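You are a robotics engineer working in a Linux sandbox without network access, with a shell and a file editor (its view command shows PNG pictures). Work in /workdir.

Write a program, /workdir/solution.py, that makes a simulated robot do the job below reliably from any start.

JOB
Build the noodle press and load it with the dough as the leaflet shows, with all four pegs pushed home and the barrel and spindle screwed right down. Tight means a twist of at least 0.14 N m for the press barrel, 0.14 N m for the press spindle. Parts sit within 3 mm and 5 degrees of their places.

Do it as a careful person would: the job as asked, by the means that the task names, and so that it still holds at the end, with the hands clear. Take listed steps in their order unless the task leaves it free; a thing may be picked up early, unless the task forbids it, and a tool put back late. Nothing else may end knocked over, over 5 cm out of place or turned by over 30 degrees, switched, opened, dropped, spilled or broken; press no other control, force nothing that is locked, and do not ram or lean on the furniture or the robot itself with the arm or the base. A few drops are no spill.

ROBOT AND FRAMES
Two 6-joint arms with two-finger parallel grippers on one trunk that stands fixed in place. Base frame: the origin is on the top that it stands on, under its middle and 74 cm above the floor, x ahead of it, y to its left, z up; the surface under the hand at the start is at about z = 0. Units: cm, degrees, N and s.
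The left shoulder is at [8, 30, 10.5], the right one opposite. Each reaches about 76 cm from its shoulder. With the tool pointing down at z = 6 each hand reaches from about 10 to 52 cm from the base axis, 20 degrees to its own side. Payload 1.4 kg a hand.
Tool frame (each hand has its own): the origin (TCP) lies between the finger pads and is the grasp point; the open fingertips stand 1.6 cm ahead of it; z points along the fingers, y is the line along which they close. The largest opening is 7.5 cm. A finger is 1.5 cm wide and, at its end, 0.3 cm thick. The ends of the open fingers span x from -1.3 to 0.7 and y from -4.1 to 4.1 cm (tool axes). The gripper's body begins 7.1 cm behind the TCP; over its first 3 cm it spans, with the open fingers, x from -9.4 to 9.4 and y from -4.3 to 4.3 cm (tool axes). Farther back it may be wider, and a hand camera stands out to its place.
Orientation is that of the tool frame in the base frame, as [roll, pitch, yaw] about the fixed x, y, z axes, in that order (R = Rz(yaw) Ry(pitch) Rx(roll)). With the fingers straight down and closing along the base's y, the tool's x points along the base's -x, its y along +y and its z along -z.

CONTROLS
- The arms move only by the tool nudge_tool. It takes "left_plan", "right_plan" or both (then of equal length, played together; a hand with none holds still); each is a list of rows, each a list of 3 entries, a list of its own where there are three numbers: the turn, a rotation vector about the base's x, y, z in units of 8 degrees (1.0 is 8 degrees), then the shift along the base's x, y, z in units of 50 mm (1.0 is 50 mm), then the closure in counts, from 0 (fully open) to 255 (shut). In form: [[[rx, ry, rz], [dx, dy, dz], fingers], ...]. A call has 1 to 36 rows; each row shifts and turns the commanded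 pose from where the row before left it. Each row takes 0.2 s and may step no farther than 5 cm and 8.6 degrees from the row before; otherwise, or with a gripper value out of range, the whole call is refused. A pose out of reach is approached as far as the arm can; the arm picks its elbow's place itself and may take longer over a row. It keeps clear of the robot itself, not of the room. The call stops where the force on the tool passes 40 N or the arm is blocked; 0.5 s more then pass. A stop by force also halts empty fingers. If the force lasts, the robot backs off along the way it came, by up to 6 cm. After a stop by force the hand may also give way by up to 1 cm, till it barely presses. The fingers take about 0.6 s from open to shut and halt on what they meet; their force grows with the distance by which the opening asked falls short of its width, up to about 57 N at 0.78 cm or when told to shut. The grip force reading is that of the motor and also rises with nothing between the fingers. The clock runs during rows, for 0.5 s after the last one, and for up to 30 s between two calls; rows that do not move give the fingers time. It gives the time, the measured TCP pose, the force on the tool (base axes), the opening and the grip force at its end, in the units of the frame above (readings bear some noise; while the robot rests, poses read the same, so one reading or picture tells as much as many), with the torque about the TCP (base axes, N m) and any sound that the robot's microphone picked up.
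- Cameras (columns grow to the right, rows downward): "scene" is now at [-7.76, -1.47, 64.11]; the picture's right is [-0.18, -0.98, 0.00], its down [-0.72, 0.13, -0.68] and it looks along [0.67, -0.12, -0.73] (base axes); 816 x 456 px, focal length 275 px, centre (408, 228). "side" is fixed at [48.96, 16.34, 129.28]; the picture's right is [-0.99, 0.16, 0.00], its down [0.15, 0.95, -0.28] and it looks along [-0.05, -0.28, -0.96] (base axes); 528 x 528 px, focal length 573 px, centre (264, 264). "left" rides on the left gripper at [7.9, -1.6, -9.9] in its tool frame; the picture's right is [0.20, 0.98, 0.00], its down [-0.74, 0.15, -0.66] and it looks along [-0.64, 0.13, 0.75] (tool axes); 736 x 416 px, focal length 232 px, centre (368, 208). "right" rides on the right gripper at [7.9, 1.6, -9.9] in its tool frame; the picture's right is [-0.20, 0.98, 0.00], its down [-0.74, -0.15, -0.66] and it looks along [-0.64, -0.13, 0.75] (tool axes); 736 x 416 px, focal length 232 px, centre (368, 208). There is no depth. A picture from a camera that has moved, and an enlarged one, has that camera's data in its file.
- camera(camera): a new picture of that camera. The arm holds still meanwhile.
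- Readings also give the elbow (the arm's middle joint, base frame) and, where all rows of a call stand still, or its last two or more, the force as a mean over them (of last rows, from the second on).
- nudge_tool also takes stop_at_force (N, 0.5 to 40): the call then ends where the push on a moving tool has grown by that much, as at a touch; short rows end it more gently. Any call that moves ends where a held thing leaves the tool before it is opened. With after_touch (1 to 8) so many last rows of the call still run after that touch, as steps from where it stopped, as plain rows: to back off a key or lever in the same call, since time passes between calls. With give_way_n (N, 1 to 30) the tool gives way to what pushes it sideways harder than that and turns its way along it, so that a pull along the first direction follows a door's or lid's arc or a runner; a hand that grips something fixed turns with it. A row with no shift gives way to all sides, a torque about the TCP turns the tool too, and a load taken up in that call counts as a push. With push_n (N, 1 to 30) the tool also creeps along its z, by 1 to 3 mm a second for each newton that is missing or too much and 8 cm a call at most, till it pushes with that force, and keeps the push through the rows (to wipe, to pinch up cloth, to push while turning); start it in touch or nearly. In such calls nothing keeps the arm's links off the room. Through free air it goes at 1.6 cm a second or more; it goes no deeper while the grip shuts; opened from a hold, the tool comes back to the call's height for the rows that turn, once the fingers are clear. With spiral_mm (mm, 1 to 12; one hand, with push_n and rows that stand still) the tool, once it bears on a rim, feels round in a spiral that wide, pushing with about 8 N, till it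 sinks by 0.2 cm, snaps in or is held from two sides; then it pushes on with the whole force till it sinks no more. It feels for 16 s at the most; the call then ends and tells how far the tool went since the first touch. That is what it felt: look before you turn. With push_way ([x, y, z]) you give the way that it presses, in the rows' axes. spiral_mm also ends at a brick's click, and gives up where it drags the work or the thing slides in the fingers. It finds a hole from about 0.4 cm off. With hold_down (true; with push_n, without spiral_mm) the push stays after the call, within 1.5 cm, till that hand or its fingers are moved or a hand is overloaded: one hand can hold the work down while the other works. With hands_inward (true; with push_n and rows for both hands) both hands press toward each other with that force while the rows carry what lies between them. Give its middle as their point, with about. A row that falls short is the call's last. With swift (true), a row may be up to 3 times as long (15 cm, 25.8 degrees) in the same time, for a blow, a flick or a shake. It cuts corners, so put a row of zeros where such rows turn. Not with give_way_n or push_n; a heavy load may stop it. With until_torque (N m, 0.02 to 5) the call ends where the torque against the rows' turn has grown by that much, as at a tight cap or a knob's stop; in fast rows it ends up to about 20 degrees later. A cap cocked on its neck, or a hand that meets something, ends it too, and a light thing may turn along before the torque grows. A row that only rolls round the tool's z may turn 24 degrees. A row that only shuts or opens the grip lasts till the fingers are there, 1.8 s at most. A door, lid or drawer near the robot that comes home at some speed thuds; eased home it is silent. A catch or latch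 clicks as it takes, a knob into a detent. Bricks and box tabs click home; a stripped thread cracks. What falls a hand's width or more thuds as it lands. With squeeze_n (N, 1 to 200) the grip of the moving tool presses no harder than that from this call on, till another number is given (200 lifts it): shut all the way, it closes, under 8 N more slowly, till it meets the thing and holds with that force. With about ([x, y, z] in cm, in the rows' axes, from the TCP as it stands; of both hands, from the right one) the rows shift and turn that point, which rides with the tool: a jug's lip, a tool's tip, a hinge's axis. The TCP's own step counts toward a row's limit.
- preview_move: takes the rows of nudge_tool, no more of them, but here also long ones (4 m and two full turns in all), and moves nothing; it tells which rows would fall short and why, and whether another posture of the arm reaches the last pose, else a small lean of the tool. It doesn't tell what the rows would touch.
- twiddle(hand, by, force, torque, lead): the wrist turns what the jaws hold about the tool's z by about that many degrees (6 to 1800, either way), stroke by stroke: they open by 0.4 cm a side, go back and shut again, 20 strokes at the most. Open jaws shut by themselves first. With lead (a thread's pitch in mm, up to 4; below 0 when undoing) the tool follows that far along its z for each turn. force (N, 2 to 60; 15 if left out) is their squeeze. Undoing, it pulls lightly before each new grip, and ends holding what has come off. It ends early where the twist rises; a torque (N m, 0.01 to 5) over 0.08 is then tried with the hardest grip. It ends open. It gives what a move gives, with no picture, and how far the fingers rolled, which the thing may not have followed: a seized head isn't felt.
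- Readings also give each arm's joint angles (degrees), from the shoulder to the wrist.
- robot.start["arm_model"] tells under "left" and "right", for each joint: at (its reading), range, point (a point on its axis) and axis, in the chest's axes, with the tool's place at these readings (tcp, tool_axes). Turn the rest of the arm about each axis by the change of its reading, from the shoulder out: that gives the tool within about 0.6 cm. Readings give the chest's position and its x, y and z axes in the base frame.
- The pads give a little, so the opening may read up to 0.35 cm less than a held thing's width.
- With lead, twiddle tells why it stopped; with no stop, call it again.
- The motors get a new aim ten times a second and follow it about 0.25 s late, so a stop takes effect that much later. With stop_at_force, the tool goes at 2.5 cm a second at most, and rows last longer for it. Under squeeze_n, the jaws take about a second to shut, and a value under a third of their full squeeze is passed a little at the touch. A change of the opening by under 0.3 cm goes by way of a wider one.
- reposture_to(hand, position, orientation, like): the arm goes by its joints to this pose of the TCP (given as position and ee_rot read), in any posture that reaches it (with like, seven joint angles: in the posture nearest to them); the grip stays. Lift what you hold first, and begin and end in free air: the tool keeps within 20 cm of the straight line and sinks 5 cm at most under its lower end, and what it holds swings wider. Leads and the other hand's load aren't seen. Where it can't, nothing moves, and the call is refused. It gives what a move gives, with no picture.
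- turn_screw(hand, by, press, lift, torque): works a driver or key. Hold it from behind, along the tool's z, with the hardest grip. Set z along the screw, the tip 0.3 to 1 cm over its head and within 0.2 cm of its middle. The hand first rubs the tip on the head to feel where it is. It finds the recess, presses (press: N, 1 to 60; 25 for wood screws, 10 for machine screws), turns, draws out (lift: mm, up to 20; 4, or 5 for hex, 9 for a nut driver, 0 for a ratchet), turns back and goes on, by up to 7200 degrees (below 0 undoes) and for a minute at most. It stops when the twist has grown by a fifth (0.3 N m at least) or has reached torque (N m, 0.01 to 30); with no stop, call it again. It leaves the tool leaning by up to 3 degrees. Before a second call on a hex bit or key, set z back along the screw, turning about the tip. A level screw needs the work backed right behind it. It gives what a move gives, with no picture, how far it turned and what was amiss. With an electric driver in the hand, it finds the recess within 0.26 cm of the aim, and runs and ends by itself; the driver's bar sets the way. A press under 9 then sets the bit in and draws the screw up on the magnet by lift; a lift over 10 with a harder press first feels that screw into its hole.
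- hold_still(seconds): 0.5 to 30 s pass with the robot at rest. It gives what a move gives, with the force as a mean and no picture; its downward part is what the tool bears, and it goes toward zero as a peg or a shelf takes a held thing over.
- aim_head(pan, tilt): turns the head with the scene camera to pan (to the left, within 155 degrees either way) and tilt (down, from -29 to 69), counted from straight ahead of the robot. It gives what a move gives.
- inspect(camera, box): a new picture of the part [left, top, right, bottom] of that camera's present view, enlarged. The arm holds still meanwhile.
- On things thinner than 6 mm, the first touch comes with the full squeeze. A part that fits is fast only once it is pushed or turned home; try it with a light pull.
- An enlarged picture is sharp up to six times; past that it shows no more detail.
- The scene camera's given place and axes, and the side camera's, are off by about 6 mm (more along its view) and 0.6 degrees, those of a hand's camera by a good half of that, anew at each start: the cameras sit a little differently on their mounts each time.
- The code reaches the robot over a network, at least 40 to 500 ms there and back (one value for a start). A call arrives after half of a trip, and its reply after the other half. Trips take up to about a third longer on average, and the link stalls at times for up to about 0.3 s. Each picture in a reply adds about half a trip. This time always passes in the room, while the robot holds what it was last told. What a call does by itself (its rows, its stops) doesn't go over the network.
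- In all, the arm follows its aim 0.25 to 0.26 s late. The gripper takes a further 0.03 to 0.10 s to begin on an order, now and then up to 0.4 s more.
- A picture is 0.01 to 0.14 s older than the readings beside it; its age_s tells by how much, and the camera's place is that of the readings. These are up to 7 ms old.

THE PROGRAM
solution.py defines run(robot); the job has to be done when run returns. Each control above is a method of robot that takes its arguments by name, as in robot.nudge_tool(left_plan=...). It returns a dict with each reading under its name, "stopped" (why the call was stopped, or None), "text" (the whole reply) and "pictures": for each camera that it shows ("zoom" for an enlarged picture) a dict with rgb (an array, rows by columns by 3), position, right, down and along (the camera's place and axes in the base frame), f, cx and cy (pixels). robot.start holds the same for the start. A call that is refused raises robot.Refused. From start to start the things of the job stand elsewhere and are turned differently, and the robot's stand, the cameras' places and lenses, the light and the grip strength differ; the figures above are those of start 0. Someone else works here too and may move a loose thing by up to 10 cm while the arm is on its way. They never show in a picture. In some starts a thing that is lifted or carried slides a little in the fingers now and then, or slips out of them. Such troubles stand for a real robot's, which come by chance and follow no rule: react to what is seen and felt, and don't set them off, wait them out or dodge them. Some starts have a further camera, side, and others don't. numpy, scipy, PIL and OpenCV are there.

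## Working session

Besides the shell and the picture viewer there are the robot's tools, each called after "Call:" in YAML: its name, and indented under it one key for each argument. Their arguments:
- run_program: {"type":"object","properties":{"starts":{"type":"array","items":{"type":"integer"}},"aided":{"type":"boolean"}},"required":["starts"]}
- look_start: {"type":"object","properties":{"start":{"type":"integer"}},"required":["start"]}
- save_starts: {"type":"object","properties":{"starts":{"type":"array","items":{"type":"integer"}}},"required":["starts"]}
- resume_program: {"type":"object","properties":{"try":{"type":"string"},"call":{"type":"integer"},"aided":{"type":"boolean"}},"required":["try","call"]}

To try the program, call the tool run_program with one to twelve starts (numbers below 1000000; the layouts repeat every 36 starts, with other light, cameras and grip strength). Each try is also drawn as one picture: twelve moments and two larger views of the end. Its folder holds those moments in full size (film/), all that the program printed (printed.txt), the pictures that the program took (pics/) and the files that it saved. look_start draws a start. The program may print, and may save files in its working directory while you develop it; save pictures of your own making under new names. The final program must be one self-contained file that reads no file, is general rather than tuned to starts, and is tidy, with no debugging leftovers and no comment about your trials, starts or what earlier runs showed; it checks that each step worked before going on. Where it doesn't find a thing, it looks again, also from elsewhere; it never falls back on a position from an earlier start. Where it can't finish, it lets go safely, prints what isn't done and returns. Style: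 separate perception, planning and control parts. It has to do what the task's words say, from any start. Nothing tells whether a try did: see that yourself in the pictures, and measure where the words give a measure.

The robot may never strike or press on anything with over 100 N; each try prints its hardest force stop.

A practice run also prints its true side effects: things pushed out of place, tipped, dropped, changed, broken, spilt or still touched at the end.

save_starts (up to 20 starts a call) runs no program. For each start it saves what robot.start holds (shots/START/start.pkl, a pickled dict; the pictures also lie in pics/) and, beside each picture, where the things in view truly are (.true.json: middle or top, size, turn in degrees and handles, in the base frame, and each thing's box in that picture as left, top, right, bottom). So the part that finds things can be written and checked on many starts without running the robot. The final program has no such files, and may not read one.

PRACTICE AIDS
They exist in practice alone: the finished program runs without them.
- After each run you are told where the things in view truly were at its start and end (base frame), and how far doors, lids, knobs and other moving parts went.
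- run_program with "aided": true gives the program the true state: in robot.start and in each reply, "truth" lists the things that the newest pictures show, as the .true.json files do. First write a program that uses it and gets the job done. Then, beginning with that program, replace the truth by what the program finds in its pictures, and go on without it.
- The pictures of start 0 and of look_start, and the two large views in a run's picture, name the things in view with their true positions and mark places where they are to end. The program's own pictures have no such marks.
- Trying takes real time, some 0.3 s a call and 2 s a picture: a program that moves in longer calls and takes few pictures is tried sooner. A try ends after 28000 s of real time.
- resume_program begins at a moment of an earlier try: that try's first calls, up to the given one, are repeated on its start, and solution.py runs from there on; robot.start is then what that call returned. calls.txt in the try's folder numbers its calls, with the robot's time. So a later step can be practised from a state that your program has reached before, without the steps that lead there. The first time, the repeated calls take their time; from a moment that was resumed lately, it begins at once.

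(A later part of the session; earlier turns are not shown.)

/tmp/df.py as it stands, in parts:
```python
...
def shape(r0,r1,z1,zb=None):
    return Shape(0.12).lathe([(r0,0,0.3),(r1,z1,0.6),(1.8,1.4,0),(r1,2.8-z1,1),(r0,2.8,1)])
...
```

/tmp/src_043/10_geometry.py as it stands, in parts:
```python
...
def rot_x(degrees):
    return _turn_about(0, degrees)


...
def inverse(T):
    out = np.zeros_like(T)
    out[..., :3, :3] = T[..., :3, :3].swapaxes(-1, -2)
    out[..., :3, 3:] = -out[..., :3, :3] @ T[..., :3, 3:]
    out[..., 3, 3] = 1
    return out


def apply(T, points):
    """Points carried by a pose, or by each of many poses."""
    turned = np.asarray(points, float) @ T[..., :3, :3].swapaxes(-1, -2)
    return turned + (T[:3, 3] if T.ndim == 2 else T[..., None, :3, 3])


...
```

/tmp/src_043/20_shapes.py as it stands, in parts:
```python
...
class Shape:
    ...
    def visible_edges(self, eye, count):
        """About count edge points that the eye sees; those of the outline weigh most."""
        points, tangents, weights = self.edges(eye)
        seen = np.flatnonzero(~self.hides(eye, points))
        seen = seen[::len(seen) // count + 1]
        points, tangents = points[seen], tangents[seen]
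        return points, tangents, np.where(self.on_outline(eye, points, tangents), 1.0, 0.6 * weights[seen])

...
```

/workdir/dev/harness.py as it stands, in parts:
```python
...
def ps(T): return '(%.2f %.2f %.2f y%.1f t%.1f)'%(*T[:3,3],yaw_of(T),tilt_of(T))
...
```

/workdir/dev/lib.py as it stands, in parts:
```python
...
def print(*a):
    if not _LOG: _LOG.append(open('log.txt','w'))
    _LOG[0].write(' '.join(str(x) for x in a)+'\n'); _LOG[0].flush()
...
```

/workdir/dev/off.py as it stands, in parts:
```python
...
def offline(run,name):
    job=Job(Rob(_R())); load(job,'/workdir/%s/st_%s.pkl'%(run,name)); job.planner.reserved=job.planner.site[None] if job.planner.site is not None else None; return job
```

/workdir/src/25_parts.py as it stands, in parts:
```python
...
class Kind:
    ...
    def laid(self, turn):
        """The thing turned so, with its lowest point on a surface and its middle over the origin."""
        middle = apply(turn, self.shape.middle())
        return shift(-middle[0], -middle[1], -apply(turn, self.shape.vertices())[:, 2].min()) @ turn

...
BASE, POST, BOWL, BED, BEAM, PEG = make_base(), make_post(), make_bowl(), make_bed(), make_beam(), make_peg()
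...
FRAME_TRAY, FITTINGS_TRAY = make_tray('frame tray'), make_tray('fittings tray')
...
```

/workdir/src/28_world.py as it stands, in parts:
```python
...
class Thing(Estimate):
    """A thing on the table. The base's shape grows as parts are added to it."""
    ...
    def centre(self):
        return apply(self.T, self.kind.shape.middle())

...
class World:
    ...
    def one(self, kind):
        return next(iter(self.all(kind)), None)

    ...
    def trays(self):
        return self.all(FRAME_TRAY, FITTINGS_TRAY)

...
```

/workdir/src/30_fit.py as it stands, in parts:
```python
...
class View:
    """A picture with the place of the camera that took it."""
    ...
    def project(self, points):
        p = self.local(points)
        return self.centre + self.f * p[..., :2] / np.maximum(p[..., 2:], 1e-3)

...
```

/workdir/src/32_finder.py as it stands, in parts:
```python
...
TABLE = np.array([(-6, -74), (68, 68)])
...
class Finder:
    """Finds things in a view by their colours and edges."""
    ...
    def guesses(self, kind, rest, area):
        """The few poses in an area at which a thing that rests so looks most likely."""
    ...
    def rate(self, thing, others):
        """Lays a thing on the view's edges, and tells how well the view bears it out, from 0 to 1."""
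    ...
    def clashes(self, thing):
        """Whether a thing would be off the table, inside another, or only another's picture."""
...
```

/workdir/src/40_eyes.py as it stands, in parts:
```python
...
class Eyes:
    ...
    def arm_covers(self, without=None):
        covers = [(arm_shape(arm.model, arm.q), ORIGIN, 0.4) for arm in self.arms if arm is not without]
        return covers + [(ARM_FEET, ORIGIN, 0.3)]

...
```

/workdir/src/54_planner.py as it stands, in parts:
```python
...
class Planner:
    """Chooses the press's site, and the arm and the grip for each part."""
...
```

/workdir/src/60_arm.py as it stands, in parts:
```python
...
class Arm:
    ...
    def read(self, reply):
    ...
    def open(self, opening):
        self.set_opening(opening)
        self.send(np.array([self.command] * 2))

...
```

```bash
cd /workdir && cat src/52_holds.py src/54_planner.py
```

```text
# ======================================================================
# Planning: how to hold a part, and where to put it
# ======================================================================

# A hold: the tool's pose on the part, the part's pose, and where the empty hand comes from or leaves to.
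Hold = namedtuple('Hold', 'cost grip tool part back')
FINGER_GAP = 0.9
BACK_OFF = 4.5
HOVER = 2.2         # the base is carried so high
STANDOFF = 1.2      # a part waits so far from the press before it goes in


def opening_for(width, gap=FINGER_GAP):
    return np.minimum(width + 2 * gap, OPEN)


def best_holds(room, grips, poses, way, shunned, gap=FINGER_GAP, extra=0.0, from_above=False):
    """For each grip the best hold on a part at one of poses, from which it can be shifted along way.

    Holds near the shunned poses of the tool, at which something has gone wrong, cost more.
    A hand that comes from above sees more of a small part than one that comes along its fingers."""
    tools = poses @ np.array([grip.pose for grip in grips])[:, None]
    poses = np.broadcast_to(poses, tools.shape)
    widths = np.array([grip.width for grip in grips])[:, None] + np.zeros(tools.shape[:2])

    def add(cost, moved_tools, opening, share):
        alive = np.isfinite(cost)
        cost = cost.copy()
        if alive.any():
            cost[alive] += share * room.cost(moved_tools[alive], opening[alive])
        return cost

    cost = add(np.zeros(widths.shape) + extra, tools, opening_for(widths, gap), 1.0)
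    alive = np.isfinite(cost)
    if room.handles and alive.any():
        cost[alive] += np.where(room.catches(tools[alive], widths[alive]), np.inf, 0)
    for T in shunned:
        cost += 2.5 * ((np.linalg.norm(tools[..., :3, 3] - T[:3, 3], axis=-1) < 7)
                       & (np.sum(tools[..., :3, :3] * T[:3, :3], (-1, -2)) > 1 + 2 * np.cos(14 * RAD)))
    for offset in way:
        cost = add(cost, shift(offset) @ tools, widths, 0.7 / len(way))
    backward = -tools[..., :3, 2]
    options = []
    level_way = unit(backward * [1, 1, 0] + 0.1 * UP)
    prices = (0.5, 0.0, 0.7) if from_above else (0.0, 0.1, 0.2)
    for direction, lean, price in zip((backward, UP + 0 * backward, level_way), (0, 0, 10), prices):
        option = np.where(np.sum(direction * backward, -1) < 0.55, np.inf, cost + price)
        back, half_way = (shift(share * BACK_OFF * direction) @ tools @ rot_y(-share * lean) for share in (1, 0.5))
        for stop in (back, half_way):
            option = add(option, stop, opening_for(widths, gap), 0.25)
        options.append((option, back))
    costs, backs = (np.array(values) for values in zip(*options))
    holds = []
    for g, grip in enumerate(grips):
        option, p = np.unravel_index(costs[:, g].argmin(), costs[:, g].shape)
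        holds.append(Hold(costs[option, g, p], grip, tools[g, p], poses[g, p], backs[option, g, p]))
    return holds


def lift_for(kind):
    """How far a part is raised from the table."""
    return {POST: 3.5, SPINDLE: 3.7, BASE: HOVER}.get(kind, 2.5)


def way_up(kind, T, bodies):
    """The shifts by which a part is taken up from T. It has to come clear of the press; a peg first leaves its post."""
    if kind is BASE or T[2, 3] < BASE_TOP:
        return [lift_for(kind) * UP]
    obstacles, skin = Obstacles(bodies), apply(T, kind.skin)
    pulls = np.outer(np.arange(0, 4.5 if kind is PEG else 0.1, 0.5), -T[:3, 0])
    pull = pulls[np.argmax(obstacles.gap(skin + pulls[:, None] + 1.2 * UP) > 0.4)]
    lifts = pull + np.outer(np.arange(lift_for(kind), 20), UP)
    lift = lifts[np.argmax(obstacles.gap(skin + lifts[:, None]) > 0.1)]
    return [pull, lift] if pull.any() else [lift]


ASKEW = np.array(list(itertools.product((0, -15, 15, -28, 28), (0, -10, 10))))      # degrees of turn and of lean


def askew_poses(grip):
    """Poses beside a peg's own from which the shutting fingers turn it into this grip."""
    pad, across = apply(grip.pose, (0.1, 0, 0.9)), np.cross(grip.pose[:3, 1], UP)
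    rise = np.abs(np.sin(ASKEW[:, 1] * RAD)) * (grip.width / 2 + 1.2)
    return shift(np.outer(rise, UP)) @ turned_about(pad, UP, ASKEW[:, 0]) @ turned_about(pad, across, ASKEW[:, 1])


def holds_on_table(model, bodies, floor, kind, T, grips, shunned=(), askew=False):
    """The holds for picking a part up at T, or for putting it down there."""
    room = Room(model, bodies, [(kind.shape, T)], floor)
    poses = np.array([askew_poses(grip) for grip in grips]) if askew else kind.turns
    extra = np.abs(ASKEW) @ (0.03, 0.12) if askew else 0.0
    *pull, lift = way_up(kind, T, bodies)
    way = [*pull, *np.linspace(sum(pull, 0 * UP), lift, int(lift[2] / 4) + 2)[1:]]
    return best_holds(room, grips, T @ poses, way, shunned, extra=extra, from_above=kind is PEG)


def holds_at_seat(model, bodies, press, seat, grips, shunned=()):
    """The holds for bringing a part to its seat."""
    T = press @ shift(seat.offset(seat.drop)) @ seat.pose
    distances = np.linspace(seat.drop, seat.travel + STANDOFF, int((seat.travel - seat.drop) / 4) + 2)[1:]
    way = [press[:3, :3] @ (seat.offset(distance) - seat.offset(seat.drop)) for distance in distances]
    room = Room(model, bodies, [(seat.kind.shape, T)])
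    return best_holds(room, grips, T @ seat.kind.turns, way, shunned, 0.5)


# A move: an arm takes a part by a hold; put is where it sets it down for a new grip, if it has to.
Move = namedtuple('Move', 'cost arm part take put')
# A turning: each stroke begins with the grip at this heading on the press and turns clockwise by span.
Turning = namedtuple('Turning', 'cost arm grip heading span')


def total(hold):
    return hold.cost + hold.grip.cost


def gap_to_base(poses, points):
    """About the least level gap between points and a base, for many poses or many sets of points."""
    local = np.abs(apply(inverse(poses), points))
    return np.maximum(local[..., 0] - 11.5, local[..., 1] - 5.5).min(-1)


def feasible(holds, count):
    return sorted((hold for hold in holds if np.isfinite(hold.cost)), key=total)[:count]


def least_cost(holds_by_arm):
    return min((total(hold) for holds in holds_by_arm.values() for hold in holds), default=np.inf)


class Planner:
    """Chooses the press's site, and the arm and the grip for each part."""
    PARK = np.r_[-30, FOLDED]
    REGRIP = 3.5      # what it costs to put a part down and take it anew

    def __init__(self, world, arms):
        self.world, self.arms = world, arms
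        self.site = None
        self.reserved = None      # poses of the base that no part may be set down near
        self.shunned = []         # poses of a tool at which something has gone wrong in this step

    def bodies(self, arm, without=()):
        """What is in an arm's way while the other one is parked."""
        other, = (one for one in self.arms if one is not arm)
        return self.world.bodies(without) + [(arm_shape(other.model, self.PARK), ORIGIN)]

    def on_table(self, arm, part, T, grips, askew=False):
        floor = min(apply(T, part.kind.shape.vertices())[:, 2].min(), self.world.floor_at(T[:3, 3]) + 0.15)
        return holds_on_table(arm.model, self.bodies(arm, [part]), floor, part.kind, T, grips, self.shunned, askew)

    def all_takes(self, arm, part):
        """The holds on a part that is to be set down elsewhere, the handiest first."""
        kind = part.kind
        grips = kind.grips + kind.spare + ([] if part.upright() else kind.rescue_grips(part.T))
        return feasible(self.on_table(arm, part, part.T, grips, kind is PEG and part.upright()), 30)

    def takes(self, part):
        """For each arm the handiest holds in which a part can be set down upright."""
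        return {arm: [take for take in self.all_takes(arm, part) if spare_height(take.grip.pose, 0) > -0.1][:6]
                for arm in self.arms}

    def at_seat(self, arm, seat, grips, without=()):
        return holds_at_seat(arm.model, self.bodies(arm, without), self.world.one(BASE).T, seat, grips, self.shunned)

    def choose_site(self):
        """A place for the base between the trays, at which the arms can do every step."""
        base, trays = self.world.one(BASE), self.world.trays()
        sites = np.array([shift(x, y, 0) @ rot_z(90 + 0.7 * azimuth((x - 6, y)) + turn)
                          for x in np.arange(29, 42, 1.5) for y in np.arange(-16, 24, 1.0)
                          for turn in (-30, -20, -10, 0, 10, 20, 30)])
        skins = apply(sites, BASE.skin)
        x, y = sites[:, 0, 3], sites[:, 1, 3]
        turn = np.arctan2(sites[:, 1, 0], sites[:, 0, 0]) / RAD - 90 - 0.7 * np.arctan2(y, x - 6) / RAD
        gap = Obstacles([(tray.shape, tray.T) for tray in trays]).gap(skins)
        cost = ((x - 34) / 3.5) ** 2 + (y / 9) ** 2 + (turn / 12) ** 2 + 0.5 * (3 - gap) ** 2
        cost[(gap < 0.8) | (self.world.floor_at(skins).max(1) > 0)] = np.inf
        for part in self.world.things:
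            if part.kind in KIT and part is not base:
                cost += 1.5 * self.crowds_site(sites, part)
        best = np.inf, None
        for _ in range(14):
            k = cost.argmin()
            if np.isinf(cost[k]) or cost[k] > best[0] - 6:
                break
            work = self.work_at(sites[k])
            best = min(best, (0.5 * cost[k] + work, sites[k]), key=lambda pair: pair[0])
            cost[(np.hypot(x - x[k], y - y[k]) < 2.5) & (abs(turn - turn[k]) < 5)] = np.inf
        if best[1] is None:
            raise Stuck('there is no place on the table at which the arms can build the press')
        self.site = best[1]

    @staticmethod
    def crowds_site(sites, part):
        """Whether a part is in the way of a press at each of these sites."""
        return gap_to_base(sites, apply(part.T, part.kind.skin)) < (1.5 if part.kind is POST else 3.0)

    def in_the_way(self, way):
        """The parts that the base would come too near on a way, or at its end."""
        found = []
        for part in self.world.things:
            if part.kind in KIT and part.kind is not BASE:
                gaps = gap_to_base(way, apply(part.T, part.kind.skin))
                if gaps.min() < min(1.5, gaps[0] - 0.2) or self.crowds_site(way[-1], part):
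                    found.append(part)
        return found

    def way_for_base(self):
        """Level poses that lead the base to the site, past as few parts as may be."""
        base = self.world.one(BASE)
        start = shift(*base.T[:2, 3], 0) @ rot_z(yaw_of(base.T))
        fixed = Obstacles(self.world.bodies([thing for thing in self.world.things if thing.kind in KIT]))
        turn = wrap(yaw_of(self.site) - yaw_of(start), 180)
        middle = (start[:3, 3] + self.site[:3, 3]) / 2
        best = np.inf, None
        for turn, aside, share in itertools.product((turn, turn - np.copysign(180, turn)), grid((-8, -8), (8, 8), 4),
                                                    (0.5, 0, 1)):
            via = shift(middle + aside) @ rot_z(yaw_of(start) + share * turn)
            goal = shift(self.site[:3, 3]) @ rot_z(yaw_of(start) + turn)
            way = np.r_[start[None], straight(start, via, 2), straight(via, goal, 2)]
            cost = 0.1 * length(aside) + 0.02 * abs(turn) + 0.3 * abs(share - 0.5)
            if abs(turn) < 115 and cost < best[0]:
                gaps = fixed.gap(apply(shift(HOVER * UP) @ way, BASE.skin))
                cost += 30 * (gaps.min() < min(0.7, gaps[0] - 0.2))
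                cost += sum(30 if part.kind is POST else 2 for part in self.in_the_way(way))
                best = min(best, (cost, way), key=lambda pair: pair[0])
        self.reserved = best[1]
        return best[1]

    def move_along(self, way):
        """The move that brings the base farthest along a way; it is put down on the last of the poses given."""
        base = self.world.one(BASE)
        flat = self.world.floor_at(apply(way, BASE.skin)).max(1) == 0
        best = Move(np.inf, None, base, None, None)
        for arm in self.arms:
            room = Room(arm.model, self.bodies(arm, [base]))
            for take in feasible(self.on_table(arm, base, base.T, BASE.grips), 120):
                tools = way @ inverse(base.T) @ take.tool
                costs = np.maximum(room.reach_cost(tools)[1], room.reach_cost(shift(HOVER * UP) @ tools)[1])
                ends = np.flatnonzero(np.isfinite(np.cumsum(costs)) & flat)
                if len(ends) and ends[-1] > 0:
                    end = ends[-1] + 1
                    cost = total(take) + costs[:end].max() + (end < len(way)) * (4 + 6 * (1 - end / len(way)))
                    if cost < best.cost:
                        cost += room.cost(shift(0.5 * HOVER * UP) @ tools[:end], OPEN).max()
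                        best = min(best, Move(cost, arm, base, take, way[:end]), key=lambda move: move.cost)
        if np.isinf(best.cost):
            raise Stuck('no arm can bring the base between the arms')
        return best

    def work_at(self, site):
        """How awkward all steps together are with the base at a site, even if it turns a little there."""
        world = World()
        world.things = self.world.trays() + [Thing(BASE, site)]
        trial, work = Planner(world, self.arms), 0.0
        for seat in LEAFLET_ORDER:
            for turn in (-5, 2, 0) if seat.kind is BEAM else (0,):
                world.one(BASE).T = site @ rot_z(turn)
                work += min(total(hold) for arm in self.arms for hold in trial.at_seat(arm, seat, seat.kind.grips))
            world.set_seat(seat, seat.pose)
            try:
                work += total(trial.pinch_for(seat)[1]) if seat.kind is PEG else 0
                work += trial.turning_for(seat).cost - 2 if seat.kind in TURNING_GRIPS else 0
            except Stuck:
                return np.inf
            if np.isinf(work):
                break
        return work

    def spots(self, part, rest, away_from_site=1.5):
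        """Poses at which a part could rest so with room round it, and how tight it is there."""
        kind = part.kind
        yaws = np.arange(0, (kind.period or 1) if rest is ORIGIN else 360, 20)
        poses = (shift(grid((6, -56), (62, 56), 3.5))[:, None] @ rot_z(yaws) @ rest).reshape(-1, 4, 4)
        floors = self.world.floor_at(apply(poses, kind.skin))
        poses[:, 2, 3] += floors.max(1)
        skins = apply(poses, kind.skin)
        gap = Obstacles(self.world.bodies([part])).gap(skins)
        from_site = gap_to_base(self.site, skins)
        from_way = np.min([gap_to_base(T, skins) for T in self.reserved], 0)
        free = ((np.ptp(floors, axis=1) == 0) & self.world.over_table(skins, 5).all(1) & (gap > 1.0)
                & (from_site > away_from_site) & (from_way > 2.2))
        return poses[free], (0.4 * (3 - gap) + 2 * np.exp(-from_site / 6))[free]

    def reach_costs(self, arm, kind, poses, holds):
        """For each hold's grip and each pose, a first guess at the cost from the arm's reach alone."""
        turns = kind.turns[::2] if len(kind.turns) > 2 else kind.turns
        room = Room(arm.model, [])
        return np.array([total(hold) + room.reach_cost(poses[:, None] @ turns @ hold.grip.pose)[1].min(1)
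                         for hold in holds]).reshape(len(holds), len(poses))

    def regrip(self, part, takes, gives, away_from_site=1.5):
        """The best move that takes a part by one of takes, and sets it down for one of gives."""
        poses, cost = self.spots(part, ORIGIN, away_from_site)
        cost = cost + 0.01 * np.linalg.norm(poses[:, :3, 3] - part.T[:3, 3], axis=1)
        guess = cost.copy()
        for holds in (takes, gives):
            guess += np.concatenate([self.reach_costs(arm, part.kind, poses, holds[arm]) for arm in holds]
                                    + [np.full((1, len(poses)), np.inf)]).min(0)
        best = Move(np.inf, None, part, None, None)
        for tried in range(70):
            k = guess.argmin()
            if np.isinf(guess[k]) or (tried > 12 and guess[k] > best.cost - 1.0):
                break
            guess += 0.25 * (np.linalg.norm(poses[:, :3, 3] - poses[k, :3, 3], axis=1) < 6)
            guess[k] = np.inf
            put, again = (min(((total(a) + b.cost, arm, a, b) for arm in holds if holds[arm] for a, b in
                               zip(holds[arm], self.on_table(arm, part, poses[k], [h.grip for h in holds[arm]]))),
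                              key=lambda option: option[0]) for holds in (takes, gives))
            if put[0] + again[0] + cost[k] < best.cost:
                best = Move(put[0] + again[0] + cost[k], put[1], part, put[2], poses[k])
        return best

    def spot_near(self, point, arm, part, grip, rest, then=()):
        """A pose near a point at which an arm can set a part down so, and take it again by one of the grips of then."""
        poses, cost = self.spots(part, rest, -20 if part.kind is BASE else 1.5)
        cost = cost + 0.08 * np.linalg.norm(poses[:, :3, 3] - point, axis=1)
        near = np.argsort(cost)[:2000]
        poses, cost, needs = poses[near], cost[near], [grips for grips in ([grip], then) if grips]
        for grips in needs:
            cost += self.reach_costs(arm, part.kind, poses, [Hold(0, one, None, None, None) for one in grips]).min(0)
        return next((poses[k] for k in np.argsort(cost)[:40] if np.isfinite(cost[k])
                     and all(feasible(self.on_table(arm, part, poses[k], grips), 1) for grips in needs)), None)

    def spot_for(self, arm):
        """A pose near by at which an arm can set down the part that it holds, upright if it can."""
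        part = arm.held
        for _, rest in part.kind.hanging(arm.grip)[:8]:
            spot = self.spot_near(arm.tool[:3, 3], arm, part, arm.grip, rest)
            if spot is not None:
                return spot
        raise Stuck('there is no place to set the %s down' % part.kind.name)

    def rescue(self, part):
        """A move that brings a part before an arm, as nearly upright as may be; let go, it tips the rest of the way."""
        options = [Move(total(take) + cost, arm, part, take, rest) for arm in self.arms
                   for take in self.all_takes(arm, part) for cost, rest in part.kind.hanging(take.grip)[:4]]
        for move in sorted(options, key=lambda move: move.cost)[:24]:
            arm, lies = move.arm, part.kind.falls_to(move.put)[0] > max(tilt_of(part.T) - 30, 0)
            then = part.kind.righting_grips(move.put) if lies else []
            if then or not lies:
                spot = self.spot_near(arm.linkage.foot * [1, 0.9, 0] + 28 * X, arm, part, move.take.grip, move.put, then)
                if spot is not None:
                    return move._replace(put=spot)
        return Move(np.inf, None, part, None, None)

    def next_move(self, parts, gives):
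        """The first move toward having one of parts in a hand by one of the grips of gives."""
        best = min((Move(total(take) + give.cost, arm, part, take, None) for part in parts for arm in gives
                    for take, give in zip(self.on_table(arm, part, part.T, part.kind.grips), gives[arm])),
                   key=lambda move: move.cost)
        ends = {arm: feasible(gives[arm], 4) for arm in gives}
        if best.cost > least_cost(ends) + self.REGRIP:
            takes = {part: self.takes(part) for part in parts}
            for part in sorted(parts, key=lambda part: least_cost(takes[part]))[:2]:
                move = self.regrip(part, takes[part], ends)
                best = min(best, move._replace(cost=move.cost + self.REGRIP - 1.5), key=lambda move: move.cost)
        for part in parts:
            if np.isinf(best.cost) and any(ends.values()):
                best = self.rescue(part)
        return best

    def move_to_seat(self, seat):
        """The next move for a seat. A part that lies on the press is in the way and goes first, a doubtful one last."""
        parts = self.world.all(seat.kind)
        if not parts:
            raise Stuck('the %s is not found' % seat.name)
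        press = Obstacles([(self.world.press_shape(), self.world.one(BASE).T)])
        gives = {arm: self.at_seat(arm, seat, seat.kind.grips, parts) for arm in self.arms}

        def rank(part):
            on_press = part.bottom() > 1.5 and press.gap(apply(part.T, part.kind.skin)[None])[0] < 0.5
            return self.world.doubts_about(part), not on_press

        for _, group in itertools.groupby(sorted(parts, key=rank), rank):
            move = self.next_move(list(group), gives)
            if np.isfinite(move.cost):
                return move
        raise Stuck('no arm can take the %s and bring it to its place' % seat.kind.name)

    def view_of(self, seat):
        """The arm and the hold from before which a hand's camera shows a seat."""
        options = [(arm, hold) for arm in self.arms
                   for hold in holds_at_seat(arm.model, self.bodies(arm, [seat]), self.world.one(BASE).T, seat,
                                             seat.kind.grips, self.shunned)]
        arm, hold = min(options, key=lambda option: total(option[1]))
        if np.isinf(hold.cost):
            raise Stuck('no arm gets to the place of the %s' % seat.name)
        return arm, hold

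    def pinch_for(self, seat):
        """The arm and the hold for pushing a peg home."""
        outward = max(seat.distance(self.world.seated[seat]) - 2.0, 0) * seat.entry
        T = self.world.one(BASE).T @ shift(outward) @ seat.pose
        options = [(arm, hold) for arm in self.arms
                   for hold in best_holds(Room(arm.model, self.bodies(arm)), PINCHES, T[None], [], self.shunned)]
        arm, hold = min(options, key=lambda option: total(option[1]))
        if np.isinf(hold.cost):
            raise Stuck('no arm can push the %s home' % seat.name)
        return arm, hold

    def turning_for(self, seat):
        """The best way to screw a part down, stroke by stroke."""
        kind, step = seat.kind, 5.0
        places = self.world.one(BASE).T @ shift(np.outer((0, seat.drop), UP)) @ seat.pose
        headings = np.arange(0, 360, step)
        options = []
        for arm in self.arms:
            room = Room(arm.model, self.bodies(arm, [seat]), [(kind.shape, places[1])])
            for grip in TURNING_GRIPS[kind]:
                tools = places[:, None] @ rot_z(headings) @ grip.pose
                costs = room.cost(tools.reshape(-1, 4, 4), opening_for(grip.width, 0.6)).reshape(2, -1).max(0)
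                for span in (105, 95, 90) if kind is SPINDLE else (70, 60, 45):
                    worst = np.max([np.roll(costs, k) for k in range(int(span / step) + 1)], 0)
                    k = worst.argmin()
                    options.append(Turning(worst[k] + grip.cost + 120 / span, arm, grip, headings[k], span))
        best = min(options, key=lambda option: option.cost)
        if np.isinf(best.cost):
            raise Stuck('no arm can screw the %s down' % seat.name)
        return best

    def move_off_site(self, part):
        """A move that sets a part down away from the site, handy for its own step."""
        seat = next(seat for seat in LEAFLET_ORDER if seat.kind is part.kind)
        gives = {arm: feasible(holds_at_seat(arm.model, [], self.site, seat, part.kind.grips), 6) for arm in self.arms}
        move = self.regrip(part, self.takes(part), gives, 4.5)
        if np.isinf(move.cost):
            move = self.rescue(part)
        if np.isinf(move.cost):
            raise Stuck('the %s cannot be moved out of the way' % part.kind.name)
        return move

    def lookouts(self, arm):
        """Postures all round the arm's foot, high over the table, from which to search it."""
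        places = [(arm.linkage.foot * [1, 1, 0] + radius * rot_z(bearing)[:3, 0] + 16 * UP, bearing)
                  for radius in (21, 30, 40) for bearing in np.arange(-100, 101, 20)]
        tools = [hand_at(place, bearing + turn, 10) for place, bearing in places for turn in (0, -70, 70)]
        return self.roomy(arm, np.array(tools))

    def roomy(self, arm, tools):
        """The postures for those poses of the tool that are far from all things, the easiest first."""
        room = Room(arm.model, self.bodies(arm))
        q, cost = room.reach_cost(tools)
        q, cost = q[np.isfinite(cost)], (cost + 0.03 * np.arange(len(cost)))[np.isfinite(cost)]
        if not len(q):
            return q
        roomy = np.all(room.leeway(q, OPEN, None) > [2.9, 8], 1)
        return q[roomy][np.argsort(cost[roomy])]

    def viewpoints(self, arm, target, variant):
        """Postures high over the table from which the hand camera sees a point, the roomiest first."""
        foot = arm.linkage.foot
        tilt, swing, roll, aside = ((8, 0, 0, 0), (22, 14, 30, 25), (15, -14, -30, -25), (30, 0, 0, 40))[variant]
        tools = []
        for radius, extra in itertools.product((22, 27, 33), (0, -12, 12, -30, 30)):
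            place = foot + radius * rot_z(azimuth(target - foot) + aside + extra)[:3, 0]
            place[2] = 14 + tilt / 5
            tools.append(hand_at(place, azimuth(target - place), tilt) @ rot_x(swing) @ rot_z(roll))
        return self.roomy(arm, np.array(tools))
```

```bash
cd /workdir && cat dev/sv.py dev/off.py; cat src/40_eyes.py
```

```text
exec(open('/workdir/dev/off.py').read())
import json
def pic(path):
    d=json.load(open(path+'.json')); d['rgb']=cv2.imread(path+'.png')[...,::-1].copy(); return d
def survey_of(run,n=None):
    "wide picture and its tiles"
    D='/workdir/runs/%s/pics/'%run
    ks=sorted(int(os.path.basename(f).split('_')[0]) for f in glob.glob(D+'*_scene.png'))
    k=ks[1] if n is None else ks[n] if n<0 else min(ks,key=lambda x:abs(x-n))
    wide=pic(D+'%03d_scene'%k); tiles=[]
    for j in range(k+1,k+14):
        if not os.path.exists(D+'%03d_zoom.png'%j): break
        tiles.append(pic(D+'%03d_zoom'%j))
    return wide,tiles
def parked():
    job=Job(Rob(_R()))
    for a in job.arms: a.q=a.aim=Planner.PARK.copy()
    return job
def first_view(job,run):
    wide,tiles=survey_of(run); job.eyes.scene=Estimate(camera_pose(wide))
    return View(stitch(wide,tiles,8/3),job.eyes.scene,job.eyes.arm_covers())
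# offline: job=offline('runs/012_start4','ready')
import os,pickle,sys,time,glob
os.makedirs('/tmp/off',exist_ok=True); os.chdir('/tmp/off')
exec(''.join(open(f).read() for f in sorted(glob.glob('/workdir/src/*.py')))+open('/workdir/dev/harness.py').read())
_LOG=sys.stdout
class _R:
    start=pickle.load(open('/workdir/shots/0/start.pkl','rb')); Refused=Exception
def offline(run,name):
    job=Job(Rob(_R())); load(job,'/workdir/%s/st_%s.pkl'%(run,name)); job.planner.reserved=job.planner.site[None] if job.planner.site is not None else None; return job


# ======================================================================
# Perception: looking with the robot's cameras
# ======================================================================

def camera_pose(picture):
    T = shift(picture['position'])
    T[:3, :3] = Rotation.from_matrix(np.c_[picture['right'], picture['down'], picture['along']]).as_matrix()
    return T


def stitch(wide, tiles, zoom):
    """One large picture from a wide one and enlarged parts of it."""
    size = tuple(np.round(np.array(wide['rgb'].shape[1::-1]) * zoom).astype(int))
    rgb = cv2.resize(wide['rgb'], size, interpolation=cv2.INTER_CUBIC)
    cx, cy, f = wide['cx'] * zoom, wide['cy'] * zoom, wide['f'] * zoom
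    for tile in tiles:
        k = tile['f'] / f
        M = np.array([[k, 0, tile['cx'] - 0.5 - k * (cx - 0.5)], [0, k, tile['cy'] - 0.5 - k * (cy - 0.5)]])
        cv2.warpAffine(tile['rgb'], M, size, rgb, cv2.INTER_LINEAR | cv2.WARP_INVERSE_MAP, cv2.BORDER_TRANSPARENT)
    return {'rgb': rgb, 'f': f, 'cx': cx, 'cy': cy}


class Eyes:
    """Keeps the world and the arms' models up to date with what the cameras show."""
    SEEN, HELD = 0.45, 0.3      # how well a view has to bear out a thing on the table, and one in the hand
    NEAR = 30.0      # a hand's camera finds things up to so far away

    def __init__(self, robot, world, arms):
        self.robot, self.world, self.arms = robot, world, arms
        self.scene = None      # the scene camera; the head stays where it is, so its pose is learnt once
        self.lenses = {camera: View(picture, None) for camera, picture in robot.start['pictures'].items()}

    def picture(self, camera):
        return self.robot.camera(camera=camera)['pictures'][camera]

    def enlarged(self, camera, view, low, high):
        """An enlarged picture that takes in these corners (pixels) of a camera's view."""
        size = view.size * np.clip(np.max((high - low) / view.size), 0.17, 1.0)
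        corner = np.clip((low + high - size) / 2, 0, view.size - size)
        box = [int(round(value)) for value in np.r_[corner, corner + size]]
        return self.robot.inspect(camera=camera, box=box)['pictures']['zoom']

    def arm_covers(self, without=None):
        covers = [(arm_shape(arm.model, arm.q), ORIGIN, 0.4) for arm in self.arms if arm is not without]
        return covers + [(ARM_FEET, ORIGIN, 0.3)]

    def survey(self, area=TABLE):
        """A sharp view of an area of the table by the scene camera."""
        wide = self.picture('scene')
        self.scene = self.scene or Estimate(camera_pose(wide))
        view = self.lenses['scene'] = View(wide, self.scene)
        pixels = view.project(np.r_[grid(*area, 2.0), [(52, np.clip(y, *area[:, 1]), 26) for y in (0, 60)]])
        low, high = np.clip([pixels.min(0), pixels.max(0)], 0, view.size)
        zoom = 8 / 3
        tile = view.size / zoom
        xs, ys = (np.linspace(a, max(a, b - t), int(np.ceil((b - a) / t))) for a, b, t in zip(low, high, tile))
        tiles = [self.enlarged('scene', view, np.array(corner), corner + tile) for corner in itertools.product(xs, ys)]
        return View(stitch(wide, tiles, zoom), self.scene, self.arm_covers())

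    def sights(self, view, estimates):
        """A sight for each thing whose middle is in view; estimates maps things to their poses."""
        pairs = [(thing.shape, estimate) for thing, estimate in estimates.items()]
        sights = {}
        for thing, estimate in estimates.items():
            points = apply(estimate.T, thing.shape.vertices())
            if np.any(view.inside(view.project(points), -150) & (view.local(points)[:, 2] > 3)):
                sights[thing] = Sight(view, thing.shape, estimate, [pair for pair in pairs if pair[1] is not estimate])
        return sights

    def map_table(self):
        """Finds trays and parts afresh, and settles the scene camera's pose by all of them together."""
        self.scene, self.world.things = None, []
        view = self.survey()
        finder = Finder(view, self.world)
        finder.find_trays()
        finder.find(KIT)
        for thing in self.world.things:
            thing.cov = resting_spread(self.world, thing, 2, 8)
        self.scene.cov = spread(0.3, 0.3)
        fit(list(self.sights(view, {thing: thing for thing in self.world.things}).values()))
        for estimate in self.world.things + [self.scene]:
            estimate.cov = None
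        self.world.rack_posts()
        return self.blind_spots(finder)

    def review_table(self):
        """Looks the table over anew; gives the spots on it that the scene camera doesn't show."""
        finder = Finder(self.survey(), self.world)
        finder.review()
        finder.find(self.world.missing())
        self.world.rack_posts()
        return self.blind_spots(finder)

    def blind_spots(self, finder):
        spots = grid(*TABLE, 2.5) + UP
        spots = spots[self.world.over_table(spots, 1.5) & (Obstacles(self.world.bodies()).gap(spots[:, None]) > 0.5)]
        return spots, ~finder.shows(spots)

    def search_near(self, arm):
        """Looks for the missing parts with a hand's camera."""
        views = self.hand_views(arm)
        self.place_camera(arm, views)
        eye = views[0].eye[:2]
        area = np.clip([eye - self.NEAR, eye + self.NEAR], *TABLE)
        Finder(views[0], self.world).find(self.world.missing(), area)

    def near_sight(self, arm, q, spots):
        """Which spots a hand's camera would show from close by, with the arm in a posture."""
        camera = Estimate(arm.model.tool(q) @ arm.model.mount)
        covers = [(shape, T, 0.0) for shape, T in self.world.bodies()] + [(hand_shape(OPEN), arm.model.tool(q), 0.5)]
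        view = self.lenses[arm.side].seen_from(camera, covers)
        view.riders = []
        shown = (view.inside(view.project(spots), 30) & (view.local(spots)[:, 2] > 3)
                 & (np.linalg.norm(spots[:, :2] - view.eye[:2], axis=1) < self.NEAR - 3))
        shown[shown] = ~view.covered(spots[shown])
        return shown

    def calibrate_fingers(self, arm):
        """Learns how the hand camera sits from its picture of the open fingers."""
        mount = Estimate(arm.model.mount, spread(0.3, 0.3))
        sight = Sight(View(self.picture(arm.side), mount), finger_outline(), Estimate(ORIGIN))
        align([sight], mount)
        quality, = fit([sight], (0.3, 0.15, 0.1), {mount: arm.model.mount})
        if quality > self.SEEN:
            arm.model.mount = mount.T
        return quality > self.SEEN

    def hand_views(self, arm, focus=None):
        """The hand camera's view, and an enlarged one of the points of focus."""
        camera, back = arm.model.camera(arm.q), inverse(arm.model.mount)
        riders = [(hand_shape(arm.opening), back, 0.12)]
        views = [View(self.picture(arm.side), camera, self.arm_covers(arm), riders)]
        self.lenses[arm.side] = views[0]
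        if focus is not None:
            pixels = views[0].project(focus)
            picture = self.enlarged(arm.side, views[0], pixels.min(0) - 25, pixels.max(0) + 25)
            views.append(View(picture, camera, views[0].covers, riders))
        return views

    def measure_held(self, arm, views):
        """Corrects where the held part sits in the hand; gives how well the views show it."""
        held, to_tool = arm.held, inverse(arm.tool)
        covers = [(thing.shape, to_tool @ thing.T, 0.1) for thing in self.world.things]
        sights = [Sight(view.seen_from(Estimate(arm.model.mount), covers), held.shape, held) for view in views]
        firm = (0.8, 0.4, 0.8)      # a part seen end-on hardly shows its lean, so that is trusted till it has slipped
        doubts = [spread(firm, (0.15, 0.06, 0.15)), spread(firm, (0.8, 0.1, 0.8)), spread((3, 12, 5), (0.7, 0.15, 0.7))]
        if held.kind.give:      # its squashed outline says little about its distance
            axis = np.r_[0, 0, 0, held.T[:3, 2]]
            doubts = [spread(0.5, 0.02) + np.outer(axis, axis) * slide ** 2 for slide in (0.15, 0.5)] + doubts[2:]
        held.T = arm.taken
        good = 0.5 if held.kind.give else 0.62
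        quality = locate(sights, held, doubts, (0.35, 0.18, 0.09), good)
        if quality < good + 0.12:
            quality = self.find_slid(arm, sights, quality)
        if quality < self.HELD:
            held.T = arm.taken
        if np.any(np.greater(distance_between(arm.taken, held.T), (0.45, 2))):
            arm.taken = held.T
        if np.any(np.greater(distance_between(inverse(arm.grip.pose), held.T), (0.8, 7))):
            arm.grip = arm.grip._replace(pose=inverse(held.T))
        for view in views:
            view.riders.append((held.shape, inverse(arm.model.mount) @ held.T, 0.1))
        return quality

    @staticmethod
    def find_slid(arm, sights, quality):
        """Tries the poses to which the held part may have slid and swung, and keeps one that fits clearly better."""
        held, down = arm.held, -arm.tool[2, :3] * (1, 0, 1)
        results = [(quality, held.T)]
        for slide, swing in itertools.product((0.5, 1.0, 1.5, 2.0), (-7, 0, 7)):
            held.T, held.cov = shift(slide * down) @ rot_y(swing) @ arm.taken, spread((0.8, 2, 0.8), (0.3, 0.06, 0.3))
            results.append((fit(sights, (0.35, 0.18, 0.09))[-1] - 0.07, held.T))
        quality, held.T = max(results, key=lambda result: result[0])
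        held.cov = None
        return quality

    def place_camera(self, arm, views, loose=()):
        """Fits the hand camera to the known things, and teaches the arm's model; loose things don't count."""
        camera = views[0].camera
        start, doubt = camera.T, camera.cov
        for press in filter(self.world.is_press, self.world.things):
            press.T = level(shift(-press.T[2, 3] * UP) @ press.T)
        best = None
        for wide in (False, True):
            estimates = {thing: Estimate(thing.T, resting_spread(self.world, thing, 0.2, 0.7))
                         for thing in self.world.things}
            for thing in loose:
                if thing and (wide or not self.world.is_press(thing)):
                    estimates[thing].cov = resting_spread(self.world, thing, 1.0, 8)
            by_view = [self.sights(view, estimates) for view in views]
            camera.T, camera.cov = start, 4 * doubt
            if wide:
                align(list(by_view[0].values()), camera)
            camera.cov = doubt
            sights = [sight for sights in by_view for sight in sights.values()]
            fit(sights, (0.5, 0.25, 0.1), {camera: start})
            weight = sum(sight.weights.sum() for sight in sights)
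            quality = sum(sight.weights @ sight.support for sight in sights) / (weight + 10)
            if best is None or quality > best[0]:
                best = quality, camera.T, camera.cov, estimates, by_view
            if quality > 0.62:
                break
        quality, camera.T, camera.cov, estimates, by_view = best
        if quality > 0.35:
            arm.model.learn(arm.q, camera)
        else:
            camera.T = start
        camera.cov = None
        return quality, estimates

    def measure(self, thing, views, doubts):
        """Corrects a thing's pose if the views show it; gives how well they do."""
        estimate = Estimate(thing.T)
        others = [(other.shape, other) for other in self.world.things if other is not thing]
        sights = [Sight(view, thing.shape, estimate, others) for view in views]
        quality = locate(sights, estimate, doubts, (0.4, 0.2, 0.09), 0.66)
        if thing.kind is SPINDLE:
            quality = find_bar(sights, estimate, 0.55)
        if quality > self.SEEN:
            thing.T = estimate.T
            self.world.set_on_floor(thing, views[0].eye - thing.centre)
        return quality

    def identify(self, thing, views, least):
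        """Tries all the ways in which a small part may lie about here; gives how well the best of them fits."""
        finder, best = Finder(views[0], self.world, SHADED_COLOURS), (least, thing.T)
        self.world.things.remove(thing)
        for rest in thing.kind.rests:
            odds = 0.05 if rest is ORIGIN and not thing.upright() else -0.08
            for T in finder.guesses(thing.kind, rest, thing.centre[:2] + [[-2.5], [2.5]])[:2]:
                trial = Thing(thing.kind, T)
                if finder.rate(trial, self.world.things) > self.SEEN and not finder.clashes(trial):
                    quality = self.measure(trial, views, [resting_spread(self.world, trial, 0.4, 8)] * 2) + odds
                    best = max(best, (quality, trial.T), key=lambda pair: pair[0])
        self.world.things.append(thing)
        quality, thing.T = best
        return quality

    def look(self, arm, thing=None, focus=None):
        """Looks with a hand's camera; tells whether it shows the held part, and the thing if one is given."""
        views = self.hand_views(arm, focus)
        if arm.held and self.measure_held(arm, views) < self.HELD:
            return False
        edge_on = thing and thing.kind is POST and thing.upright()
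        quality, estimates = self.place_camera(arm, views, [] if edge_on else [thing])
        if not thing:
            return bool(arm.held) or quality > self.SEEN
        before, thing.T = thing.T, estimates[thing].T
        if edge_on:
            for tray in self.world.all(FRAME_TRAY):
                thing.T = racked(thing.T, estimates[tray].T)
            doubts = [edge_on_spread(thing.T, move) for move in (0.25, 0.8)]
        else:
            near = (0.2, 0.8) if self.world.is_press(thing) else (0.4, 3)
            doubts = [resting_spread(self.world, thing, *size) for size in (near, (0.8, min(15, 80 / thing.kind.bulk)))]
        quality = self.measure(thing, views, doubts)
        if thing.kind.bulk < 12 and (quality < 0.68 or not thing.upright()):
            quality = self.identify(thing, views, quality)
        if quality <= self.SEEN:
            thing.T = before
        return quality > self.SEEN

    def head_view(self, focus):
        """An enlarged view of some points by the scene camera, whose pose may be corrected by what it shows."""
        wide = self.lenses['scene']
        pixels = wide.project(focus)
        picture = self.enlarged('scene', wide, pixels.min(0) - 15, pixels.max(0) + 15)
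        return View(picture, Estimate(self.scene.T, spread(0.2, 0.3)), self.arm_covers())

    def look_from_head(self, arm, focus):
        """Measures the held part against the press with the scene camera; tells whether it shows both."""
        if self.measure_held(arm, self.hand_views(arm)) < self.HELD:
            return False
        press, view = self.world.one(BASE), self.head_view(focus)
        head, hand = view.camera, arm.model.camera(arm.q)
        load = Shape().joined(arm.held.shape, inverse(arm.model.mount) @ arm.held.T)
        sights = [Sight(view, press.shape, press, [(load, hand)]), Sight(view, load, hand, [(press.shape, press)])]
        expected = {head: head.T, hand: hand.T}
        align(sights[:1], head, 400)
        align(sights[1:], hand, 400)
        seen = min(fit(sights, (0.4, 0.2, 0.1), expected)) > self.SEEN
        if seen:
            arm.model.learn(arm.q, hand)
        return seen

    def look_at_seat(self, arm, seat, place, doubts):
        """Measures a part that is expected at a place in the base's frame; gives its pose there, or None."""
        press, taken = self.world.one(BASE), self.world.seated.get(seat)
        corners = apply(press.T @ place, seat.kind.shape.vertices())
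        views = self.hand_views(arm, corners if seat.kind.bulk < 12 else None)
        self.world.set_seat(seat, place)
        self.place_camera(arm, views, [press])
        self.measure(press, views, [spread((0.15, 0.15, 0.8), (0.2, 0.2, 0.06)), spread((0.2, 0.2, 2), (0.5, 0.5, 0.1))])
        self.world.set_seat(seat, None)
        part = Thing(seat.kind, press.T @ place)
        quality = self.measure(part, views, doubts)
        found = inverse(press.T) @ part.T
        if taken is None or not seat.holds(found):
            quality *= Finder(views[0], self.world).looks_like(part, Sight(views[0], None, None, [(press.shape, press)]))
        self.world.set_seat(seat, taken)
        return found if quality > self.SEEN and seat.distance(found) > -0.45 else None

    def dough_in_barrel(self):
        """Whether the scene camera shows the dough's white top down in the barrel."""
        press = self.world.one(BASE)
        view = self.head_view(apply(press.T, press.shape.vertices()))
        sights = [Sight(view, press.shape, press)]
        align(sights, view.camera, 400)
        fit(sights)
        eye = apply(inverse(press.T), view.eye)
        top = grid((-1.2, -1.2), (1.2, 1.2), 0.2) + PLUNGER_Z * UP
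        mouth = top + (eye - top) * (BARREL_TOP - PLUNGER_Z) / (eye[2] - PLUNGER_Z)
        top = top[(np.hypot(*top[:, :2].T) < 1.3) & (np.hypot(*mouth[:, :2].T) < 1.7)]
        return Colours(view, SHADED_COLOURS).match('white', apply(press.T, top)[None]).mean() > 0.5
```

```bash
cd /workdir && export OMP_NUM_THREADS=1 && cat >> dev/sv.py <<'EOF'
def review_view(job,path):
    L=job.eyes.lenses['scene']; z=8/3
    rgb=cv2.imread('/workdir/'+path)[...,::-1].copy()
    return View(dict(rgb=rgb,f=L.f*z,cx=(L.centre[0]+.5)*z,cy=(L.centre[1]+.5)*z),job.eyes.scene,job.eyes.arm_covers())
def draw(view,things,path,box=None,k=3):
    im=view.rgb.copy()[...,::-1].copy()
    if box is None: box=(0,0,im.shape[1],im.shape[0])
    im=cv2.resize(im[box[1]:box[3],box[0]:box[2]],None,fx=k,fy=k,interpolation=cv2.INTER_CUBIC)
    for t in things:
        p,_,_=t.shape.visible_edges(apply(inverse(t.T),view.eye),400)
        for x in (view.project(apply(t.T,p))-box[:2]+.5)*k-.5: cv2.circle(im,(int(x[0]),int(x[1])),1,(0,255,0),-1)
    cv2.imwrite(path,im)
EOF
cat > /tmp/p1.py <<'EOF'
exec(open('/workdir/dev/sv.py').read())
job=offline('runs/047_start17','s00'); W=job.world
for a in job.arms: a.q=a.aim=Planner.PARK.copy()
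W.things[:]=[t for t in W.things if t.kind is not POST]
v=review_view(job,'runs/050_start17/v0105.jpg')
F=Finder(v,W)
for ang in (90,85,95):
  rest=POST.laid(rot_x(ang))
  for T in F.guesses(POST,rest,TABLE):
    t=Thing(POST,T); s=ps(T); q=F.rate(t,W.things); print(ang,s,'->',ps(t.T),t.centre,q,F.clashes(t))
print([ (t.kind.name,ps(t.T)) for t in W.trays()])
tr=W.one(FITTINGS_TRAY); print(apply(inverse(tr.T),(62.1,32.3,3)))
EOF
python /tmp/p1.py; python -c "
import cv2
im=cv2.imread('/workdir/runs/050_start17/v0105.jpg')[320:560,720:1060]
cv2.imwrite('/workdir/pics/a.jpg',cv2.resize(im,None,fx=4,fy=4,interpolation=cv2.INTER_CUBIC))"
```

```text
90 (48.42 28.34 2.79 y108.7 t90.0) -> (47.99 28.02 3.31 y109.2 t90.3) [59.94 32.18  3.25] 0.6045005170182307 False
90 (71.03 36.49 2.79 y-69.2 t90.0) -> (71.16 36.13 2.57 y-70.1 t82.5) [59.41 31.74  4.21] 0.6354442540188018 False
90 (37.08 -18.05 2.79 y67.9 t90.0) -> (36.96 -18.18 2.87 y68.1 t90.5) [ 48.7  -22.89   2.77] 0.0 False
90 (72.23 36.89 2.79 y-69.2 t90.0) -> (71.18 36.05 3.37 y-70.3 t92.9) [59.27 31.85  2.74] 0.6506491403137422 False
90 (49.62 28.74 2.79 y108.7 t90.0) -> (49.61 28.53 3.41 y109.6 t93.2) [61.5  32.77  2.7 ] 0.6124569172087098 True
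90 (73.43 37.29 2.79 y-69.2 t90.0) -> (73.68 37.04 2.61 y-70.2 t83.7) [61.89 32.66  4.  ] 0.5694319824359437 True
85 (70.66 35.87 2.61 y-70.2 t85.0) -> (70.21 35.78 2.65 y-70.2 t84.8) [58.39 31.41  3.81] 0.6515849738566887 False
85 (56.58 -25.68 2.61 y-110.8 t85.0) -> (56.69 -26.06 2.60 y-111.6 t84.4) [ 44.99 -21.4    3.83] 0.0 True
85 (71.86 36.27 2.61 y-70.2 t85.0) -> (71.23 36.15 2.59 y-70.2 t83.2) [59.46 31.77  4.1 ] 0.6467785172937712 False
85 (73.86 37.07 2.61 y-70.2 t85.0) -> (73.66 37.03 2.61 y-70.1 t83.7) [61.87 32.66  4.  ] 0.5845682165487462 True
85 (69.46 35.47 2.61 y-70.2 t85.0) -> (69.76 35.60 2.74 y-70.3 t87.0) [57.89 31.28  3.41] 0.6594350110581888 False
85 (64.18 -28.48 2.61 y-110.8 t85.0) -> (64.43 -28.45 2.57 y-110.4 t84.1) [ 52.64 -24.07   3.88] 0.0 True
95 (48.64 27.88 3.55 y111.0 t95.0) -> (49.08 28.37 3.39 y109.5 t92.5) [60.99 32.59  2.83] 0.5842615335558209 True
95 (49.84 28.28 3.55 y111.0 t95.0) -> (49.69 28.56 3.42 y109.6 t93.5) [61.58 32.81  2.65] 0.6245745975255155 True
95 (51.04 28.68 3.55 y111.0 t95.0) -> (50.95 28.92 4.65 y109.9 t98.0) [62.73 33.21  2.89] 0.6896515368317789 True
95 (59.38 -26.88 3.55 y-110.8 t95.0) -> (59.25 -27.16 3.24 y-112.1 t93.1) [ 47.54 -22.42   2.55] 0.0 True
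95 (52.24 29.08 3.55 y111.0 t95.0) -> (51.01 28.96 4.59 y109.9 t97.9) [62.79 33.23  2.86] 0.6872430171368613 True
95 (60.58 -27.28 3.55 y-110.8 t95.0) -> (60.67 -27.26 3.49 y-110.8 t94.8) [ 48.89 -22.77   2.43] 0.0 True
[('frame tray', '(40.17 20.68 0.01 y-71.9 t0.1)'), ('fittings tray', '(38.12 -46.85 0.05 y-89.5 t0.2)')]
[-78.95  24.61   3.12]
```

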